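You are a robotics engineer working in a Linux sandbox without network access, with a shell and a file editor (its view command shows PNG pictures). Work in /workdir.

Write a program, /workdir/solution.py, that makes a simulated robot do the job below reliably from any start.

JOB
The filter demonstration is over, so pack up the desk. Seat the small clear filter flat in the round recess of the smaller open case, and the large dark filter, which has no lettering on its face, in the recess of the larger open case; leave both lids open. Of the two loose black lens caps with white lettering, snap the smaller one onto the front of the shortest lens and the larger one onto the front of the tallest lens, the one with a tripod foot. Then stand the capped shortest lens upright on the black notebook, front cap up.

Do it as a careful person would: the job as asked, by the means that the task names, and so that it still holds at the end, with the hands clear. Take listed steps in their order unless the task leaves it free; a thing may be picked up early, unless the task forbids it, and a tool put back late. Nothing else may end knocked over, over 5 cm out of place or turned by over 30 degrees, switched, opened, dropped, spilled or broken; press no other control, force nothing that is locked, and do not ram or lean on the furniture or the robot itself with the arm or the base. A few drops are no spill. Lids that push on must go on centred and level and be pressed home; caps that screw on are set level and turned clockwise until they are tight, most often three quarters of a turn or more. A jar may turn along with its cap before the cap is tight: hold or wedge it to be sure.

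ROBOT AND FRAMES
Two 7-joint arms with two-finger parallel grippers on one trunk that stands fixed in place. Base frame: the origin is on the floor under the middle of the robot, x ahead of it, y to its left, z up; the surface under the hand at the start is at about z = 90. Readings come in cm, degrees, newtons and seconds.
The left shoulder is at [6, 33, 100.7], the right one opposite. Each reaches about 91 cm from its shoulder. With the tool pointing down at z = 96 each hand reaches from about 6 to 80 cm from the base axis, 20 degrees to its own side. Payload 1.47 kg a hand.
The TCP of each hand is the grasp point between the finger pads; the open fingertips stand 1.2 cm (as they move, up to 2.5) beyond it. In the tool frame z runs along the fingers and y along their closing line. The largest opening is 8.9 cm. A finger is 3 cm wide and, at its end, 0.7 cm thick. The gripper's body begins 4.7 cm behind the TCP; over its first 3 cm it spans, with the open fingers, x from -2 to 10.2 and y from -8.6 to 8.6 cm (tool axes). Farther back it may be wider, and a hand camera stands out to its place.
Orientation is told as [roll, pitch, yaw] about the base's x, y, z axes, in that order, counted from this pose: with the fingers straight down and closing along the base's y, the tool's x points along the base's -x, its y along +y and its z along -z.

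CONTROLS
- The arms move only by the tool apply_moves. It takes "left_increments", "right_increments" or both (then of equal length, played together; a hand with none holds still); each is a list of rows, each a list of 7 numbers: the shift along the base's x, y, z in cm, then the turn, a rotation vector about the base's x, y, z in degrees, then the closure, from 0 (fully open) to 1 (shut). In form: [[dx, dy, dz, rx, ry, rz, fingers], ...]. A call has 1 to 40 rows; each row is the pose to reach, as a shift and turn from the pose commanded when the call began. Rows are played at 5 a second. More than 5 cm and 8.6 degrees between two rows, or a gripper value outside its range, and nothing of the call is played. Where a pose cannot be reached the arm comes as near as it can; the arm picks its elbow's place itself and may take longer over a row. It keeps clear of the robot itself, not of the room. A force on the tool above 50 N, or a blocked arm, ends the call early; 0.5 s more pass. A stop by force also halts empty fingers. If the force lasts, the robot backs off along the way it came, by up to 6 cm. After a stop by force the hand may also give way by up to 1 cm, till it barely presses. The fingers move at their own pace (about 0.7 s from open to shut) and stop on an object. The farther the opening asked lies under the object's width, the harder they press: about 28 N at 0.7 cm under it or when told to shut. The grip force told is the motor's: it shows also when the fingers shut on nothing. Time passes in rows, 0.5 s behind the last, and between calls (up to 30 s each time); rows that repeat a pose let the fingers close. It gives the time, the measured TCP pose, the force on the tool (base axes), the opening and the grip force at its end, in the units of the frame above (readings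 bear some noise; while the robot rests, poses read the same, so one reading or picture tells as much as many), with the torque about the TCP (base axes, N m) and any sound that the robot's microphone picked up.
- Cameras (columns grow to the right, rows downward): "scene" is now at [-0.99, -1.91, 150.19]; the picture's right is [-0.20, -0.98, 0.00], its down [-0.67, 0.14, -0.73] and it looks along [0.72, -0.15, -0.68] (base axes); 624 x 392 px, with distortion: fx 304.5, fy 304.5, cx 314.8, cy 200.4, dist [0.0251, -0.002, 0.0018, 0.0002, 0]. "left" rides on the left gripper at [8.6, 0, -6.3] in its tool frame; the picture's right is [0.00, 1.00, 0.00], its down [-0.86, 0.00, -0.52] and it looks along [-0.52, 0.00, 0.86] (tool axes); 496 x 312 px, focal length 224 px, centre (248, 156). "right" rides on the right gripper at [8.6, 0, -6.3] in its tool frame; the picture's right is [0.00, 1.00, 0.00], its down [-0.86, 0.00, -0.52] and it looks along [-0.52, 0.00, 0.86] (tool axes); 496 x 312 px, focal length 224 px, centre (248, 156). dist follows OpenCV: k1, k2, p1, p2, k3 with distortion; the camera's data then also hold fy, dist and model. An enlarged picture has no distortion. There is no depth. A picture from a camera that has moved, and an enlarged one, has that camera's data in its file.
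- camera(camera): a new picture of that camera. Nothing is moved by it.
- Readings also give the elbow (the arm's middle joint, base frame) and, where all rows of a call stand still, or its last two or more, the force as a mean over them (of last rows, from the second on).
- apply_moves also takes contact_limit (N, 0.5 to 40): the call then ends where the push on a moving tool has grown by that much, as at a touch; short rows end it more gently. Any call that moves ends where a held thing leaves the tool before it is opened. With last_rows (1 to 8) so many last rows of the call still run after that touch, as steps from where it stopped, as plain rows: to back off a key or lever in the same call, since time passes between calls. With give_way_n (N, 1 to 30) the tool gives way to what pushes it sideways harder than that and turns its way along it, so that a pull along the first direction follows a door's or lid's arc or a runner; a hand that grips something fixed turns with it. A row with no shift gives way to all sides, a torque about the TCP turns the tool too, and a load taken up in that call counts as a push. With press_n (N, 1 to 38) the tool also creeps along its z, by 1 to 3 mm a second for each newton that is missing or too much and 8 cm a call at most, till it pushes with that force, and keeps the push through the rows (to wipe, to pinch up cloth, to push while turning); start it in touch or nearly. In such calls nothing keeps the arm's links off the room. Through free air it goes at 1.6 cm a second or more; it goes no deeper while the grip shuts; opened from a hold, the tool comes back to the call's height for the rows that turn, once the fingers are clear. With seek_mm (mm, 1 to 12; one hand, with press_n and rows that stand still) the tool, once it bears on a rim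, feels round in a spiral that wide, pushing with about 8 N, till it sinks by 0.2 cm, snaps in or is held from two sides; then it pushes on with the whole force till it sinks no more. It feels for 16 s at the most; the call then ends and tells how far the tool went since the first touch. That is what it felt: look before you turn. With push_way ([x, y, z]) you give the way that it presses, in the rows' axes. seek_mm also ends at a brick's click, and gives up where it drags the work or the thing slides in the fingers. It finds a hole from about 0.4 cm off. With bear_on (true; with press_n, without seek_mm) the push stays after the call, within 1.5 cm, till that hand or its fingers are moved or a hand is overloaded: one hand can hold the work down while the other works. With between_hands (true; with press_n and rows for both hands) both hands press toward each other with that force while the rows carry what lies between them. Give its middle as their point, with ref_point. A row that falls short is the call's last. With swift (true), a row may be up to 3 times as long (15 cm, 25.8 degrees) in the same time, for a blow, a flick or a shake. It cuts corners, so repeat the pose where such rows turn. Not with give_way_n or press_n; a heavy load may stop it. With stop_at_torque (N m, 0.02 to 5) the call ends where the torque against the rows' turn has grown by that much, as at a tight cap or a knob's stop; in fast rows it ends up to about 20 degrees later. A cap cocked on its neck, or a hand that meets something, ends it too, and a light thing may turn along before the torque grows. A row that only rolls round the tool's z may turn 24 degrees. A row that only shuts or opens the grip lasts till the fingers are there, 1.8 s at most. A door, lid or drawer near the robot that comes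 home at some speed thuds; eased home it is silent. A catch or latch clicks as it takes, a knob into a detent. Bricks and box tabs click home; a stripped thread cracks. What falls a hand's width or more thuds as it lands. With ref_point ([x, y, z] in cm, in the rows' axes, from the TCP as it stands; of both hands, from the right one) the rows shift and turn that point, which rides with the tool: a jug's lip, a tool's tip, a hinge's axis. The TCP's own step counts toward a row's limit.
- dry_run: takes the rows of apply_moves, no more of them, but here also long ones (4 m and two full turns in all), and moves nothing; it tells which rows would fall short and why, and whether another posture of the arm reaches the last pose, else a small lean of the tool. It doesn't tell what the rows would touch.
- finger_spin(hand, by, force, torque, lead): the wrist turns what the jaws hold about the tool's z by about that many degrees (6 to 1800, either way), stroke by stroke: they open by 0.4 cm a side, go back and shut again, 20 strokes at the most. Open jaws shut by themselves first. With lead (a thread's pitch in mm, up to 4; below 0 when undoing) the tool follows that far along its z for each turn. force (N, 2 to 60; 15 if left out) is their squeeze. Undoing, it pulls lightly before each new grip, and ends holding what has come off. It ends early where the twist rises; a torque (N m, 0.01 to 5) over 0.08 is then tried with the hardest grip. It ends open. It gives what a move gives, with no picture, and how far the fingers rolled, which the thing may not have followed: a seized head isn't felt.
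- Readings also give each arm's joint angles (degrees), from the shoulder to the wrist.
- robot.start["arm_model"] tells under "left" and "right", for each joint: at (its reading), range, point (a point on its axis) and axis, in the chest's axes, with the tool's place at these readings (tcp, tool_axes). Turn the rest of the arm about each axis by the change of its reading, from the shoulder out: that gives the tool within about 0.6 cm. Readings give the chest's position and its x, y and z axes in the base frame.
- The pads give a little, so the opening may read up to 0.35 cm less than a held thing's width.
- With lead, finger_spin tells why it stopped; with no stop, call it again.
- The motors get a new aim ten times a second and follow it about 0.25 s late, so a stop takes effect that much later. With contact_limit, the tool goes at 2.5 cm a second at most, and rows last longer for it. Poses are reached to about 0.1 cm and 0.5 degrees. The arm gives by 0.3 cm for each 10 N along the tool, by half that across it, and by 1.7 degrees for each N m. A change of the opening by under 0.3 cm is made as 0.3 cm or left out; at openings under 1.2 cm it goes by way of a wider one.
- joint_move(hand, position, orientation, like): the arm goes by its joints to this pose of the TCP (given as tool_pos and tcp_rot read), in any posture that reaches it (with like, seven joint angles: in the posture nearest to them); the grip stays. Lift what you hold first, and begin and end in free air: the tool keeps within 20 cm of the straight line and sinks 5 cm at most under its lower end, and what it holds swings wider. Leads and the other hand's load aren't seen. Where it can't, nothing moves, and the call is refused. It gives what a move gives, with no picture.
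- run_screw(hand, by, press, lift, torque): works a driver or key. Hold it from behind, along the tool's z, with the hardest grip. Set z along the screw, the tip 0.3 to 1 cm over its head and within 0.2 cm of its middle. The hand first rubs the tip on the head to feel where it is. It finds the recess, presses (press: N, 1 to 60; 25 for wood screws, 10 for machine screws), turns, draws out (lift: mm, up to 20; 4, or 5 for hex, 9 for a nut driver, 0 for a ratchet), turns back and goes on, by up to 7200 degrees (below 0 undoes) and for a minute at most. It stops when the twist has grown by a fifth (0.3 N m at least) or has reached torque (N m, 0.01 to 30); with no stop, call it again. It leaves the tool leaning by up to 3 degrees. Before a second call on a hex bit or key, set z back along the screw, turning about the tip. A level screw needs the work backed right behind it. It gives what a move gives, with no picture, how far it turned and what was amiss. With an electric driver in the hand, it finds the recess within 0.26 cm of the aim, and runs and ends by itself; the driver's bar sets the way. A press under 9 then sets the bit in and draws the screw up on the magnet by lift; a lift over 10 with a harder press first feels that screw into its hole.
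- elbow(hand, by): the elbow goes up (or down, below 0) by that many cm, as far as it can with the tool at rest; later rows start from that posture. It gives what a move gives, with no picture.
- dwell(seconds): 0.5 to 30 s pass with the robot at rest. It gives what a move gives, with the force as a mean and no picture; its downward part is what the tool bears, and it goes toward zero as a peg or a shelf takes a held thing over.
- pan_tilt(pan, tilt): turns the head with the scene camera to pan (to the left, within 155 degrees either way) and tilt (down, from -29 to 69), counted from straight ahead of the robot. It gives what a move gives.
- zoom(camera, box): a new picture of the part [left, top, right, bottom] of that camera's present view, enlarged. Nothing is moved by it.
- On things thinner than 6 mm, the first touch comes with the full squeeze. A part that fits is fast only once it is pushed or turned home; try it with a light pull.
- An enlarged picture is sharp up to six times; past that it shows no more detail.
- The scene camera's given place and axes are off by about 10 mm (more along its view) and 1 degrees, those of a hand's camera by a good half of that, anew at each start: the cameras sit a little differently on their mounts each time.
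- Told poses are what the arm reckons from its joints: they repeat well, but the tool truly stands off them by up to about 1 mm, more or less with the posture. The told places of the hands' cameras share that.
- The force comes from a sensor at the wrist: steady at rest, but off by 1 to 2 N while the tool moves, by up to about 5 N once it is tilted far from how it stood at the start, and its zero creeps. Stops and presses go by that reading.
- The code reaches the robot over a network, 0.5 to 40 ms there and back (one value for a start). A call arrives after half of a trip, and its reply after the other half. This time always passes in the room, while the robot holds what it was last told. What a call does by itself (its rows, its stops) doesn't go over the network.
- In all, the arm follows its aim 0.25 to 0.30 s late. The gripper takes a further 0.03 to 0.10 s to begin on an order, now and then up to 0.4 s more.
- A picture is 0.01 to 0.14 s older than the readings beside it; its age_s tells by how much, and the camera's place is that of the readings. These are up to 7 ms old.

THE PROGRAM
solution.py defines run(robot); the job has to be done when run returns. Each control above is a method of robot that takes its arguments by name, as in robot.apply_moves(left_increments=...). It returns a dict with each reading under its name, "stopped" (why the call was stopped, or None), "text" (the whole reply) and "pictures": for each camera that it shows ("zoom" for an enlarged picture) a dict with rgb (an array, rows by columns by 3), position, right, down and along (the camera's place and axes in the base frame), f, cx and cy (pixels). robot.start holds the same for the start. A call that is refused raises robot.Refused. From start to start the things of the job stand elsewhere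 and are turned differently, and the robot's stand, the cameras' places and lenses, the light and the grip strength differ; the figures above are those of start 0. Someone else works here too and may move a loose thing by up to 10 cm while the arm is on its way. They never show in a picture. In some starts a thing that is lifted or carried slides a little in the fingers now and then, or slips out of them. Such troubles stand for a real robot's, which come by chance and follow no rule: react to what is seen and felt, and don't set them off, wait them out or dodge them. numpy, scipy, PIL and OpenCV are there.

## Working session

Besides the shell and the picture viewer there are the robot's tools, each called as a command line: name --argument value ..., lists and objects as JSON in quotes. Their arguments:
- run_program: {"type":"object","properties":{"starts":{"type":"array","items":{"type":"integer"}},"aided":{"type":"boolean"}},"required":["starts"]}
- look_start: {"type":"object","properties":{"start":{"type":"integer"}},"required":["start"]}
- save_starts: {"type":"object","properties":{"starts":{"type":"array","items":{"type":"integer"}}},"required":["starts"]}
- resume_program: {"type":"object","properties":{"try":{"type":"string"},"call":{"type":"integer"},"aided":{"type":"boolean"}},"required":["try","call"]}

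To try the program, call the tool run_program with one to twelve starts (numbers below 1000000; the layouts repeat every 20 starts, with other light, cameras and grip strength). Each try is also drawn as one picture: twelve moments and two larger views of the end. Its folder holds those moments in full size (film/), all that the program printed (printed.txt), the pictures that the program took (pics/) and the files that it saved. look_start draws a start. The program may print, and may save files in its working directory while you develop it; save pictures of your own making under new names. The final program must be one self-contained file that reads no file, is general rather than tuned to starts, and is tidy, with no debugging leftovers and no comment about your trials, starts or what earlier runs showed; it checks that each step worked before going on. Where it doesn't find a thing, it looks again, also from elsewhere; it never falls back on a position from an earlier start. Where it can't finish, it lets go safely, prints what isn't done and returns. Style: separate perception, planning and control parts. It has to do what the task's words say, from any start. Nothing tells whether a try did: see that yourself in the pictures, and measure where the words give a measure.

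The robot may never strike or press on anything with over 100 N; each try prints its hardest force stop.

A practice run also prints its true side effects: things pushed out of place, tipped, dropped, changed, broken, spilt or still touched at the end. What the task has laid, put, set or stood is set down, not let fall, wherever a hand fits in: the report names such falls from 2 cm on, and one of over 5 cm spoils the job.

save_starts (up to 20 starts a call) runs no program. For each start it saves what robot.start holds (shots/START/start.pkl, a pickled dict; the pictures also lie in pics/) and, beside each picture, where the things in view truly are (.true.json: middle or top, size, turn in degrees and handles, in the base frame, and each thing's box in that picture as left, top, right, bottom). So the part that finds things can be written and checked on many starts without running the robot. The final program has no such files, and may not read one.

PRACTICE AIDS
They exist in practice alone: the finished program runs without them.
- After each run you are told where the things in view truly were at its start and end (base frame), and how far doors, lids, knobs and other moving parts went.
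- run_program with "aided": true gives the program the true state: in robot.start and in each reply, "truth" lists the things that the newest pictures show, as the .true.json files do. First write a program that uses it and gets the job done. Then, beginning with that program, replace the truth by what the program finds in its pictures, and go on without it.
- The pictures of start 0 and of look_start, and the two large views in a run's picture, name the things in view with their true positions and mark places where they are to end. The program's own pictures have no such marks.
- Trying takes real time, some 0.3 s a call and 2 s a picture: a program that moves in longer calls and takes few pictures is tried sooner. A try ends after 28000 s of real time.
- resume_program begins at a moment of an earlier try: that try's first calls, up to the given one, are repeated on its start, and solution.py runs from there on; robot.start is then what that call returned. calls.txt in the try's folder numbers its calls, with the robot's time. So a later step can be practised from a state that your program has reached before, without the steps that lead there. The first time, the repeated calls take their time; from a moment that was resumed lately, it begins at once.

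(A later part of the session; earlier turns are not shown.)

```bash
cd /workdir; cat src/b2_things.py | head -c 29500
```

```text
# ======================================================================================
# Perception: the things of the job, and finding them in a picture
# ======================================================================================

@dataclass(eq=False)
class Thing:
    """A thing and its place: the middle of its underside (of a case: of the recess's floor).

    The yaw points to a case's lid, to a lens's tripod foot or along the notebook.  The doubt is how far the
    place may be off, slid how far the robot has pushed the thing, and the host what it has been put on.
    A thing that fell from the fingers may lie on anything, till it is seen to lie flat on the desk again.
    """
    name: str
    kind: str
    shape: Shape
    half: tuple = (0.0, 0.0)
    at: np.ndarray = None
    up: np.ndarray = field(default_factory=UP.copy)
    yaw: float = 0.0
    doubt: float = np.inf
    slid: np.ndarray = field(default_factory=lambda: np.zeros(3))
    held: bool = False
    lost: bool = False
    fell_from: np.ndarray = None
    face_down: bool = False
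    host: "Thing" = None

    @property
    def found(self):
        return self.at is not None and not self.lost

    @property
    def fallen(self):
        return self.fell_from is not None

    @property
    def rest_height(self):
        return RECESS_FLOOR if self.kind == "case" else 0.0

    @property
    def width(self):
        return 2 * self.shape.radius

    @property
    def top(self):
        return self.at + self.shape.height * self.up

    def turn_over(self):
        self.face_down = not self.face_down
        self.shape = Shape([(self.shape.height - z, radius) for z, radius in self.shape.corners[::-1]])

    def offset(self, x, y, z=0.0):
        return self.at + about(UP, self.yaw) @ [x, y, z]

    def box(self, x, y, z):
        return np.array([self.offset(*corner) for corner in product(x, y, z)])

    def hulls(self, grown=0.0):
        """What it hides in a picture, as sets of points."""
        a, b = np.add(self.half, grown)
        if self.kind in ("case", "book"):
            return [self.box((-a, a), (-b, b), (0, self.shape.height))]
        hulls = self.shape.hulls(self.at, self.up, grown)
        if self.shape is TALL_LENS:
            hulls += [self.box((0, 7.8), (-1.1, 1.1), (6.2, 7.9)), self.box((7.1, 7.9), (-1.7, 1.7), (6.2, 14.1))]
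        return hulls


RECESS_FLOOR, CASE_WALL = 0.32, 0.38
CAP_SKIRT, CAP_HEIGHT = 0.28, 0.45
RIM, LETTERING = 0.4, 0.06
SHORT_LENS = Shape([(0, 3.17), (1.4, 3.2), (2.7, 3.5), (4.3, 3.62), (4.3, 3.68), (5.5, 3.67), (5.5, 3.48), (6.0, 3.48),
                    (6.0, 3.2), (6.3, 3.2)])
MIDDLE_LENS = Shape([(0, 3.2), (1.4, 3.3), (4, 4.1), (12.5, 4.2)])
TALL_LENS = Shape([(0, 3.12), (1.4, 3.3), (3.5, 3.5), (4, 3.78), (6, 3.8), (6.5, 4.16), (15, 4.22), (18, 4.3),
                   (21, 4.33), (21, 4.21), (22.2, 4.21)])


def filter_shape(radius, height):
    return Shape([(0, radius - 0.09), (0.2, radius - 0.09), (0.2, radius), (height, radius)])


def cap_shape(radius):
    return Shape([(0, radius - 0.21), (CAP_SKIRT, radius - 0.21), (CAP_SKIRT, radius), (0.63, radius),
                  (0.73, radius - 0.08)])


def recess_shape(radius):
    return Shape([(0, radius), (0.25, radius)], hollow=True)


def desk_things():
    """The things, in the order in which they are best told from one another."""
    return [Thing("notebook", "book", Shape([(0, 13), (1.3, 13)]), half=(10.5, 7.75)),
            Thing("tall lens", "lens", TALL_LENS),
            Thing("spare lens", "lens", MIDDLE_LENS),
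            Thing("large case", "case", recess_shape(4.04), half=(4.85, 4.5)),
            Thing("small case", "case", recess_shape(3.09), half=(3.9, 3.55)),
            Thing("short lens", "lens", SHORT_LENS),
            Thing("large cap", "cap", cap_shape(3.96)),
            Thing("dark filter", "dark filter", filter_shape(3.935, 0.72)),
            Thing("small cap", "cap", cap_shape(3.01)),
            Thing("clear filter", "clear filter", filter_shape(2.99, 0.67))]


def ramp(values, zero, one):
    return np.clip((values - zero) / (one - zero), 0, 1)


def mean_seen(values, least=0.5):
    """The mean over the last axis of what is not NaN; NaN where too little is left."""
    seen = np.isfinite(values).sum(-1)
    return np.where(seen >= max(1, least * values.shape[-1]), np.nansum(values, -1) / np.maximum(seen, 1), np.nan)


@dataclass(frozen=True)
class Match:
    """A thing as a picture seems to show it, and whether all of it is in the picture."""
    quality: float
    guess: Thing
    whole: bool


class Search:
    """Scores places on the desk for each kind of thing, by how dark, white or wooden a picture is around them."""

    def __init__(self, view, desk_height):
        self.view, self.desk_height = view, desk_height
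        red, green, blue = np.moveaxis(cv2.GaussianBlur(view.rgb, (0, 0), 0.6), -1, 0)
        wood = (red - blue > 0.17 * (red + blue)) & (green > 0.7 * red) & (red > 50) & (view.covered == 0)
        self.desk = np.zeros(red.shape, np.uint8)
        self.maps = {name: np.full(red.shape, np.nan, np.float32) for name in ("light", "dark", "white", "wood")}
        if wood.mean() < 0.03:
            return
        wood &= red > 0.5 * np.median(red[wood])
        _, patches, sizes, _ = cv2.connectedComponentsWithStats(cv2.erode(np.uint8(wood), np.ones((3, 3))))
        large = np.flatnonzero(sizes[1:, -1] > 0.1 * sizes[1:, -1].max(initial=0)) + 1
        if len(large):
            cv2.fillConvexPoly(self.desk, cv2.convexHull(cv2.findNonZero(np.uint8(np.isin(patches, large)))), 1)
        nearby = [cv2.resize(cv2.GaussianBlur(cv2.resize(np.float32(part), (62, 39), interpolation=cv2.INTER_AREA),
                                              (0, 0), 3), view.size) for part in (red * wood, wood)]
        level = red * (nearby[1] + 0.01) / (nearby[0] + 0.01 * np.median(red[wood]))
        bluish = (blue + 4) / (red + 8) / np.median(blue[wood] / red[wood])
        grey = ramp(bluish, 1.3, 1.65)
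        dark = np.maximum(ramp(level, 0.45, 0.3), grey * ramp(level, 0.65, 0.5))
        white = grey * ramp(level, 0.5, 0.65)
        wall = ramp(bluish, 2.8, 3.4) * (self.desk == 0)
        hidden = np.where(view.covered > 0, np.nan, 0)
        maps = dict(light=np.log(red + green + 20), dark=dark * (1 - wall), white=white, wood=1 - dark - white)
        self.maps = {name: np.float32(values + hidden) for name, values in maps.items()}
        self.maps["light"][self.desk == 0] = self.maps["wood"][self.desk == 0] = np.nan

    def leave_out(self, thing, grown=0.2):
        """What a known thing takes up in the picture no longer counts for or against any other."""
        taken = self.view.hull_mask(thing.hulls(grown)) > 0
        for values in self.maps.values():
            values[taken] = np.nan

    def read(self, name, points):
        if not len(points):
            return np.zeros(points.shape[:-1])
        return self.view.sample(self.maps[name], self.view.project(points))

    def places(self, step, near=None, within=None):
        """A grid of the places on the desk that are in the picture."""
        middle, within = (np.array([45.0, 0.0]), 90.0) if within is None else (near, within)
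        ticks = np.arange(-within, within + step / 2, step)
        x, y = np.meshgrid(middle[0] + ticks, middle[1] + ticks)
        grid = np.stack([x, y, np.full_like(x, self.desk_height)], -1)
        inside = (self.view.sample(self.desk, self.view.project(grid), 0) > 0) & (self.view.depth(grid) > 3)
        return grid[inside & (np.hypot(x - middle[0], y - middle[1]) <= within)]

    def ring(self, name, places, radius, z, count=24):
        return self.read(name, places[:, None] + radius * heading_ring(count) + z * UP)

    def step_across(self, lighter, darker):
        return mean_seen(np.clip((np.minimum.reduce(lighter) - np.minimum.reduce(darker)) / 0.6, -0.5, 1), 0.45)

    def score_disc(self, thing, places):
        r = thing.shape.radius
        outside = np.maximum(*(self.ring("light", places, r + 0.55, z) for z in (0.0, 0.8)))
        edge = self.step_across([outside], [self.ring("light", places, r - 0.45, 0.4)])
        face = np.hstack([self.ring("wood", places, share * r, 0.4, 12) for share in (0.45, 0.75)])
        return edge * (1 - mean_seen(face))

    def score_hoop(self, thing, places):
        r = thing.shape.radius
        edge = self.step_across([self.ring("light", places, r + gap, 0.35) for gap in (-1.2, 0.8)],
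                                [self.ring("light", places, r + gap, 0.35) for gap in (-0.35, -0.1, 0.1)])
        return edge if thing.fallen else edge * np.sqrt(mean_seen(self.ring("wood", places, r + 1.0, 0.2), 0.3))

    def score_case(self, thing, places):
        r = thing.shape.radius
        edge = self.step_across([self.ring("light", places, r - 0.55, 0.4)],
                                [self.ring("light", places, r + gap, 0.5) for gap in (0.05, 0.3)])
        corners = np.sort(np.nan_to_num(self.ring("dark", places, 1.25 * r, 0.4), nan=0.5))[:, -6:].mean(1)
        return edge * (1 - mean_seen(self.ring("wood", places, 0.6 * r, 0.4))) * corners

    def score_lens(self, thing, places):
        """The inside of the expected silhouette should be dark, and wood should lie all round it."""
        view, shape = self.view, thing.shape
        away = places - view.at
        away[:, 2] = 0
        away /= np.linalg.norm(away, axis=1, keepdims=True) + 1e-9
        sideways = np.cross(UP, away)

        def read(name, grown):
            heights = np.linspace(0.12, 0.88, 6) * shape.height
            spots = [(side, z) for z in heights for side in (-90, 90)]
            spots += [(a, shape.height - 0.5) for a in range(-75, 76, 25)] + [(a, 0.5) for a in range(120, 241, 30)]
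            angle, z = np.radians([a for a, _ in spots])[:, None], np.array([z for _, z in spots])
            points = places[:, None] + z[:, None] * UP + (np.interp(z, *shape.corners.T)[:, None] + grown) * (
                np.cos(angle) * away[:, None] + np.sin(angle) * sideways[:, None])
            values = self.read(name, points)
            if grown > 0:
                for height, radius in shape.corners[[len(shape.corners) // 2, -1]]:
                    level = view.at + (points - view.at) * ((self.desk_height + height - view.at[2])
                                                            / (points[..., 2:] - view.at[2]))
                    values[np.linalg.norm((level - places[:, None])[..., :2], axis=-1) < radius + 0.3] = np.nan
            return values

        inside = mean_seen(np.hstack([read("dark", -0.8), read("dark", -2.2)]), 0.7)
        return ramp(inside, 0.4, 1) * ramp(mean_seen(read("wood", 0.9), 0.3), 0.3, 1)

    def score_book(self, thing, places, yaw, shown=0.6):
        def read(name, grown, z):
            (a, b), ticks = np.add(thing.half, grown), np.linspace(-0.85, 0.85, 6)
            spots = [spot for t in ticks for side in (-1, 1) for spot in ((a * t, b * side, z), (a * side, b * t, z))]
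            return mean_seen(self.read(name, places[:, None] + np.array(spots) @ about(UP, yaw).T), shown)

        return (1 - read("wood", -0.7, 0.7)) * (1 - read("wood", -4.0, 1.3)) * read("wood", 1.2, 0.7)

    def candidates(self, thing, near=None, within=None):
        """The best few places for a thing, as (score, place, yaw), best first."""
        places = self.places(dict(book=1.5, lens=0.8).get(thing.kind, 0.4), near, within)
        if thing.kind == "clear filter":
            rings = [self.ring("light", places, radius, 0.35, 12) for radius in (1.7, 2.85, 4.0)]
            places = places[self.step_across(rings[::2], rings[1:2]) > 0.1]
        else:
            places = places[mean_seen(self.ring("wood", places, 1.8, 0.4, 6), 0.3) < 0.45]
        yaws = np.arange(0, 180, 7.5) if thing.kind == "book" else [0.0]
        scores = np.array([self.score(thing, places, yaw) for yaw in yaws]).reshape(len(yaws), -1)
        found = []
        while len(found) < 4 and scores.max(initial=0) > 0.2:
            turn, place = np.unravel_index(scores.argmax(), scores.shape)
            found.append(self.sharpen(thing, places[place], yaws[turn]))
            scores[:, np.linalg.norm(places - places[place], axis=1) < thing.shape.radius] = 0
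        return sorted(found, key=lambda candidate: -candidate[0])

    def score(self, thing, places, yaw):
        if thing.kind == "book":
            return np.nan_to_num(self.score_book(thing, places, yaw))
        method = {"lens": self.score_lens, "case": self.score_case, "clear filter": self.score_hoop}
        return np.nan_to_num(method.get(thing.kind, self.score_disc)(thing, places))

    def sharpen(self, thing, place, yaw):
        """The middle of the plateau of scores around a candidate."""
        ticks = np.linspace(-1, 1, 9) * dict(book=1.6, lens=1.0).get(thing.kind, 0.5)
        places = place + np.array([(x, y, 0) for x in ticks for y in ticks])
        yaws = yaw + (np.linspace(-6, 6, 7) if thing.kind == "book" else np.zeros(1))
        scores = np.array([self.score(thing, places, turn) for turn in yaws])
        weights = np.maximum(scores - 0.95 * scores.max(), 0) + 1e-12
        weights /= weights.sum()
        return float(scores.max()), weights.sum(0) @ places + thing.rest_height * UP, float(weights.sum(1) @ yaws)

    def match(self, thing, within, least=None):
        """The best match for a thing near its place or, wholly in the picture, anywhere; or None."""
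        least = least or (0.6 if thing.shape is TALL_LENS else 0.7)
        for score, at, yaw in self.candidates(thing, thing.at, within):
            guess = replace(thing, at=at, up=UP, yaw=yaw if thing.kind == "book" else thing.yaw)
            whole = self.view.shows(np.vstack(guess.hulls()))
            if score >= least and (whole or within) and (support := self.outline_support(guess, least)):
                return Match(score * support, guess, whole)
        return None

    def outline_support(self, guess, least):
        """How well a round thing's outline fits, or 0 if that or its lettering is wrong; moves the guess onto it."""
        view = self.view
        if guess.kind == "book":
            return 0.8
        found = fit(guess.shape, [view], guess.at, height=0.5, reaches=(0.9, 0.5, 0.3))
        if found.seen < 0.45 or found.support < least - (0.25 if guess.kind == "lens" else 0.1):
            return 0.0
        if guess.kind == "dark filter" or guess.kind == "cap" and not (guess.fallen or guess.face_down):
            if (lettering(view, replace(guess, at=found.at)) > LETTERING) != (guess.kind == "cap"):
                return 0.0
        lift = guess.shape.height * UP
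        guess.at = view.on_plane(view.project(found.at + lift), guess.top[2]) - lift
        return found.support

    def lid_direction(self, case):
        """The dark tray has four corners, and the lid beside it bears a white label."""
        (a, b), yaws = case.half, np.arange(0, 360, 2.0)
        turns = np.array([about(UP, yaw) for yaw in yaws])

        def read(name, spots):
            points = case.at + np.einsum("tij,pj->tpi", turns, spots)
            return np.nan_to_num(self.read(name, points), nan=0.4).mean(1)

        corners = [(x * (a - back), y * (b - side), 0.1) for x in (-1, 1) for y in (-1, 1)
                   for back, side in ((0.7, 0.7), (0.7, 1.3), (1.3, 0.7))]
        label = [(x * a, y * b, 0.3) for x in (1.3, 1.8, 2.3, 2.8) for y in (-0.7, -0.3, 0.1)]
        clear = [(x * a, y * b, 0.3) for x in (1.3, 2.0, 2.8) for y in (-1.15, 0.55)]
        scores = read("dark", corners) + read("white", label) - 0.5 * read("white", clear)
        return float(yaws[gaussian_filter1d(scores, 1.5, mode="wrap").argmax()])

    def foot_direction(self, lens):
        """The direction of a lens's tripod foot and how well it shows (0 to 1)."""
        yaws = np.arange(0, 360, 3.0)
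        barrel = self.view.hull_mask(lens.shape.hulls(lens.at, UP, 0.4)) > 0
        dark = np.where(barrel, np.nan, self.maps["dark"]).astype(np.float32)
        foot = [(7.5, y, z) for y in (-1.1, 0, 1.1) for z in (7, 9, 11, 13)]
        foot += [(x, y, 7.1) for x in (5, 5.8, 6.6) for y in (-0.5, 0.5)]
        points = lens.at + np.einsum("tij,pj->tpi", np.array([about(UP, yaw) for yaw in yaws]), foot)
        values = self.view.sample(dark, self.view.project(points))
        scores = gaussian_filter1d(np.nan_to_num(2 * values - 1).mean(1), 1.0, mode="wrap")
        return float(yaws[scores.argmax()]), float(scores.max())


def light_strokes(view, disc, extent=0.75):
    """A grid in the plane of a disc's face, in radii, and what stands out as thin and light at its points."""
    x, y = np.meshgrid(*[np.arange(-extent, extent + 0.01, 0.01875)] * 2)
    grid = np.dstack([x, y, 0 * x])
    pixels = view.project(disc.top + disc.shape.radius * grid @ leaning(disc.up).T)
    light = cv2.GaussianBlur(np.log(view.sample(view.rgb, pixels, 999.0).sum(-1) + 30), (0, 0), 1.0)
    return grid, cv2.morphologyEx(light, cv2.MORPH_TOPHAT, cv2.getStructuringElement(cv2.MORPH_ELLIPSE, (17, 17)))


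def lettering(view, disc):
    """How much a light line of text stands out across the middle of a dark disc."""
    (grid, strokes), best = light_strokes(view, disc), 0.0
    for angle in range(0, 180, 10):
        along, across = grid @ heading(angle), np.abs(grid @ heading(angle + 90))
        band = [strokes[(across < 0.15) & (abs(along - part) < 0.09)].mean() for part in (-0.3, -0.15, 0.15, 0.3)]
        beside = strokes[(abs(across - 0.45) < 0.075) & (abs(along) < 0.45)].mean()
        best = max(best, float(min(band) - beside))
    return best


def centred_on_text(view, cap):
    """How much a cap's face shows text and nothing around it, and its place with the text in the middle."""
    for _ in range(4):
        grid, strokes = light_strokes(view, cap)
        spread = np.linalg.norm(grid, axis=-1)
        text = np.maximum(strokes[spread < 0.6] - strokes[spread < 0.6].max() / 3, 0) + 1e-9
        cap = replace(cap, at=cap.at + cap.shape.radius * text @ grid[spread < 0.6] / text.sum())
    return lettering(view, cap) - 2 * strokes[(spread > 0.6) & (spread < 0.75)].mean(), cap.at


def lettered_place(views, cap, within):
    """Where all pictures show a cap's lettering, near a guess and as high as that; or None."""
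    reach = within / cap.shape.radius
    grids, maps = zip(*(light_strokes(view, cap, reach + 0.75) for view in views))
    strokes = np.min([cv2.GaussianBlur(values, (0, 0), 13) for values in maps], axis=0)
    peaks = (strokes == maximum_filter(strokes, 21)) & (np.linalg.norm(grids[0], axis=-1) < reach)
    best, place = 0.0, None
    for peak in grids[0][peaks][np.argsort(-strokes[peaks])[:12]]:
        guess = replace(cap, at=cap.at + cap.shape.radius * peak)
        merits, places = zip(*(centred_on_text(view, guess) for view in views))
        note("lettered", np.round(merits, 2), np.round(places, 1).tolist(), level=1)
        if min(merits) > best and norm(np.ptp(places, axis=0)) < 1.0:
            best, place = min(merits), np.mean(places, axis=0)
    return place


def darkened_place(views, disc, within, others):
    """Where a disc near a guess is dark all over and accounts for most darkness that no other thing does; or None."""
    radius = disc.shape.radius
    x, y = np.meshgrid(*[np.arange(-within - radius, within + radius, 0.06)] * 2)
    grid, spread, evidence = (disc.at + disc.top) / 2 + np.dstack([x, y, 0 * x]), np.hypot(x, y), []
    for view in views:
        explained = np.zeros_like(view.covered)
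        for other in others:
            if other.kind != "clear filter":
                hole = other.shape.mask(view, other.at) if other.kind == "case" else 0
                explained |= view.hull_mask(other.hulls()) > hole
        red = cv2.GaussianBlur(view.rgb[..., 0], (0, 0), 0.6)
        dark = (2 * ramp(red / np.percentile(red, 80), 0.38, 0.24) - 1) * (view.covered == 0)
        evidence.append(view.sample(np.float32(np.where(explained, np.minimum(dark, 0), dark)), view.project(grid), 0))
    opaque = np.float32((spread < radius) & (spread > (radius - RIM) * (disc.kind == "clear filter")))
    scores = cv2.filter2D(np.mean(evidence, axis=0), -1, opaque / opaque.sum()) * (spread < within)
    note("darkened", float(scores.max()), grid[scores == scores.max()][0].round(2), level=1)
    if scores.max() < 0.12:
        return None
    return flat(grid[scores > scores.max() - 0.02].mean(0)) + disc.at[2] * UP


class Desk:
    """What is known of the things on the desk."""
    FARTHEST_MOVE = 15.0
    PARTLY_SEEN = 3.5

    def __init__(self):
        self.height, self.felt, self.things, self.search, self.seen = 90.0, False, desk_things(), None, []

    def __getitem__(self, name):
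        return next(thing for thing in self.things if thing.name == name)

    def present(self, *without):
        return [t for t in self.things if t.at is not None and not t.held and all(t.name != o.name for o in without)]

    def standing(self, *without):
        return [t for t in self.present(*without) if not t.host]

    def set_height(self, height):
        note("desk height", height)
        for thing in self.present():
            thing.at = thing.at + (height - self.height) * UP
        self.height, self.felt = height, True

    def filled(self, thing):
        return any(other.host is thing for other in self.things)

    def take_in(self, view, doubt):
        """Confirms known things in a wide picture, then looks in what is left for the unknown and the moved."""
        search, open_questions, self.seen = Search(view, self.height), [], []
        for thing in self.things:
            if thing.fallen and thing.shape.low and (match := self.match_fallen(thing, view)):
                self.adopt(search, thing, match, doubt)
        for thing in self.things:
            if thing.held or thing in self.seen or (thing.host and thing.kind != "lens"):
                continue
            if thing.host or (thing.kind == "case" and self.filled(thing)):
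                search.leave_out(thing)
            elif thing.at is not None and (match := search.match(thing, min(thing.doubt + doubt + 0.8, 5.0), 0.45)):
                self.adopt(search, thing, match, doubt)
            else:
                open_questions.append(thing)
        while matches := [(match, thing) for thing in open_questions if thing not in self.seen
                          if (match := search.match(thing, self.FARTHEST_MOVE if thing.found else None))]:
            match, thing = max(matches, key=lambda pair: pair[0].quality)
            self.adopt(search, thing, match, doubt)
        for thing in open_questions:
            if thing.found and thing not in self.seen:
                search.leave_out(thing, min(thing.doubt + doubt, 1.0))
        self.search = search

    def match_fallen(self, thing, view):
        """Looks for a cap or filter near where it fell, also on the cases and the notebook."""
        search = Search(view, self.height)
        for other in self.present(thing):
            if other.kind not in ("case", "book"):
                search.leave_out(other)
        return search.match(thing, self.FARTHEST_MOVE if thing.lost else thing.doubt + 2.0, 0.5)

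    def adopt(self, search, thing, match, doubt):
        """Takes over where a picture shows a thing, unless its place is known better."""
        guess = match.guess
        doubt = doubt if match.whole else max(doubt, self.PARTLY_SEEN)
        moved = not thing.found or norm(flat(guess.at - thing.at)) > thing.doubt + doubt + 0.8
        if moved or doubt <= thing.doubt:
            thing.at, thing.up, thing.yaw, thing.doubt = guess.at, UP, guess.yaw, doubt
            if thing.kind == "case":
                thing.yaw = search.lid_direction(thing)
            if thing.shape is TALL_LENS:
                yaw, shown = search.foot_direction(thing)
                thing.yaw = yaw if shown > 0.25 else thing.yaw
        search.leave_out(replace(guess, yaw=thing.yaw))
        self.seen.append(thing)
        thing.lost = False
        note("seen", thing.name, round(match.quality, 2), guess.at.round(2), round(thing.yaw), "MOVED" * moved, level=1 - moved)

    def lies_flat(self, thing):
        return thing.at[2] - self.height - thing.rest_height < 0.17

    def recognise(self, thing, view, settle=True):
        """Whether a close picture shows a thing about where it should be; if so, it is put where it shows."""
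        freedom = (0.1, 0.05) if thing.kind == "lens" and settle and not thing.fallen else (0.5, 4.0)
        found = fit(thing.shape, [view], thing.at, thing.up, *freedom, (min(thing.doubt, 1.5) + 0.6, 0.6, 0.3, 0.15))
        note("recognise", thing.name, found.at.round(2), round(found.support, 2), round(found.seen, 2), level=1)
        if found.support < 0.5 or found.seen < 0.4:
            return False
        if settle:
            thing.at, thing.up, thing.doubt = found.at, found.up, min(thing.doubt, 0.5)
        return True

    def fix_mount(self, thing, views, mount):
        """Fits a camera's mount to its pictures of one thing, but for its place along the tool."""
        found = fit(thing.shape, views, thing.at, UP, 0.02, 5.0 if thing.kind == "case" else 0.05,
                    (1.4, 0.9, 0.5, 0.3, 0.12, 0.08), mount)
        note("mount", mount.error.round(3), thing, found)
        if found.support < 0.6:
            mount.error = np.zeros(6)
            return False
        thing.at, thing.up, thing.doubt = found.at, found.up, 0.4
        return True

    def fix_mount_height(self, thing, views, mount):
        """Fits a camera's place along the tool to its pictures of a thing that lies flat."""
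        found = fit(thing.shape, views, thing.at, UP, 1.0, reaches=(0.9, 0.5, 0.3, 0.12, 0.08))
        note("mount height", thing, found)
        if found.support > 0.5:
            mount.error[:3] += (self.height + thing.rest_height - found.at[2]) * UP @ views[0].told_axes
        return found.support > 0.5

    def fix_pose(self, thing, views):
        """Fits place, height and tilt to close pictures from several sides, which also show a fallen cap's side."""
        if thing.kind == "cap" and thing.fallen:
            if (max(lettering(view, thing) for view in views) < LETTERING) != thing.face_down:
                thing.turn_over()
        found = max((fit(thing.shape, views, thing.at, thing.up, 0.5, 5.0, (first, first / 2, 0.12, 0.08))
                     for first in (0.6, 0.3)), key=lambda result: result.support)
        level = fit(thing.shape, views, flat(found.at) + (self.height + thing.rest_height) * UP)
        note("measured", thing, found, level)
        if tilt_of(found.up) < 7 if thing.kind == "lens" else self.lies_flat(replace(thing, at=found.at)):
            found = level
        if found.support < (0.4 if thing.fallen else 0.5):
            return False
        thing.at, thing.up, thing.doubt = found.at, found.up, 0.1
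        return True

    def fix_place(self, thing, view):
        """Sharpens a measured thing's place by one more picture, unless it is no longer there."""
        found = fit(thing.shape, [view], thing.at, thing.up, reaches=(0.4, 0.15, 0.08))
        note("confirmed", thing, found)
        if found.support < 0.5 or found.support * found.seen < 0.2 or norm(found.at - thing.at) > 0.4:
            return False
        thing.at = found.at
        return True

    def still_there(self, book, view):
        """Whether the part of the notebook that a picture shows is where it was."""
        score = Search(view, self.height).score_book(book, book.at[None], book.yaw, 0.2)[0]
        note("notebook there", score)
        return not score < 0.6

    def cluttered(self, points):
        """For each point, how far the last wide picture shows something unknown there, or no desk (0 to 1)."""
        pixels = self.search.view.project(points[None])
        dark = np.nan_to_num(self.search.view.sample(self.search.maps["dark"], pixels))
        return np.maximum(dark, self.search.view.sample(self.search.desk, pixels, 1) == 0)[0]
```

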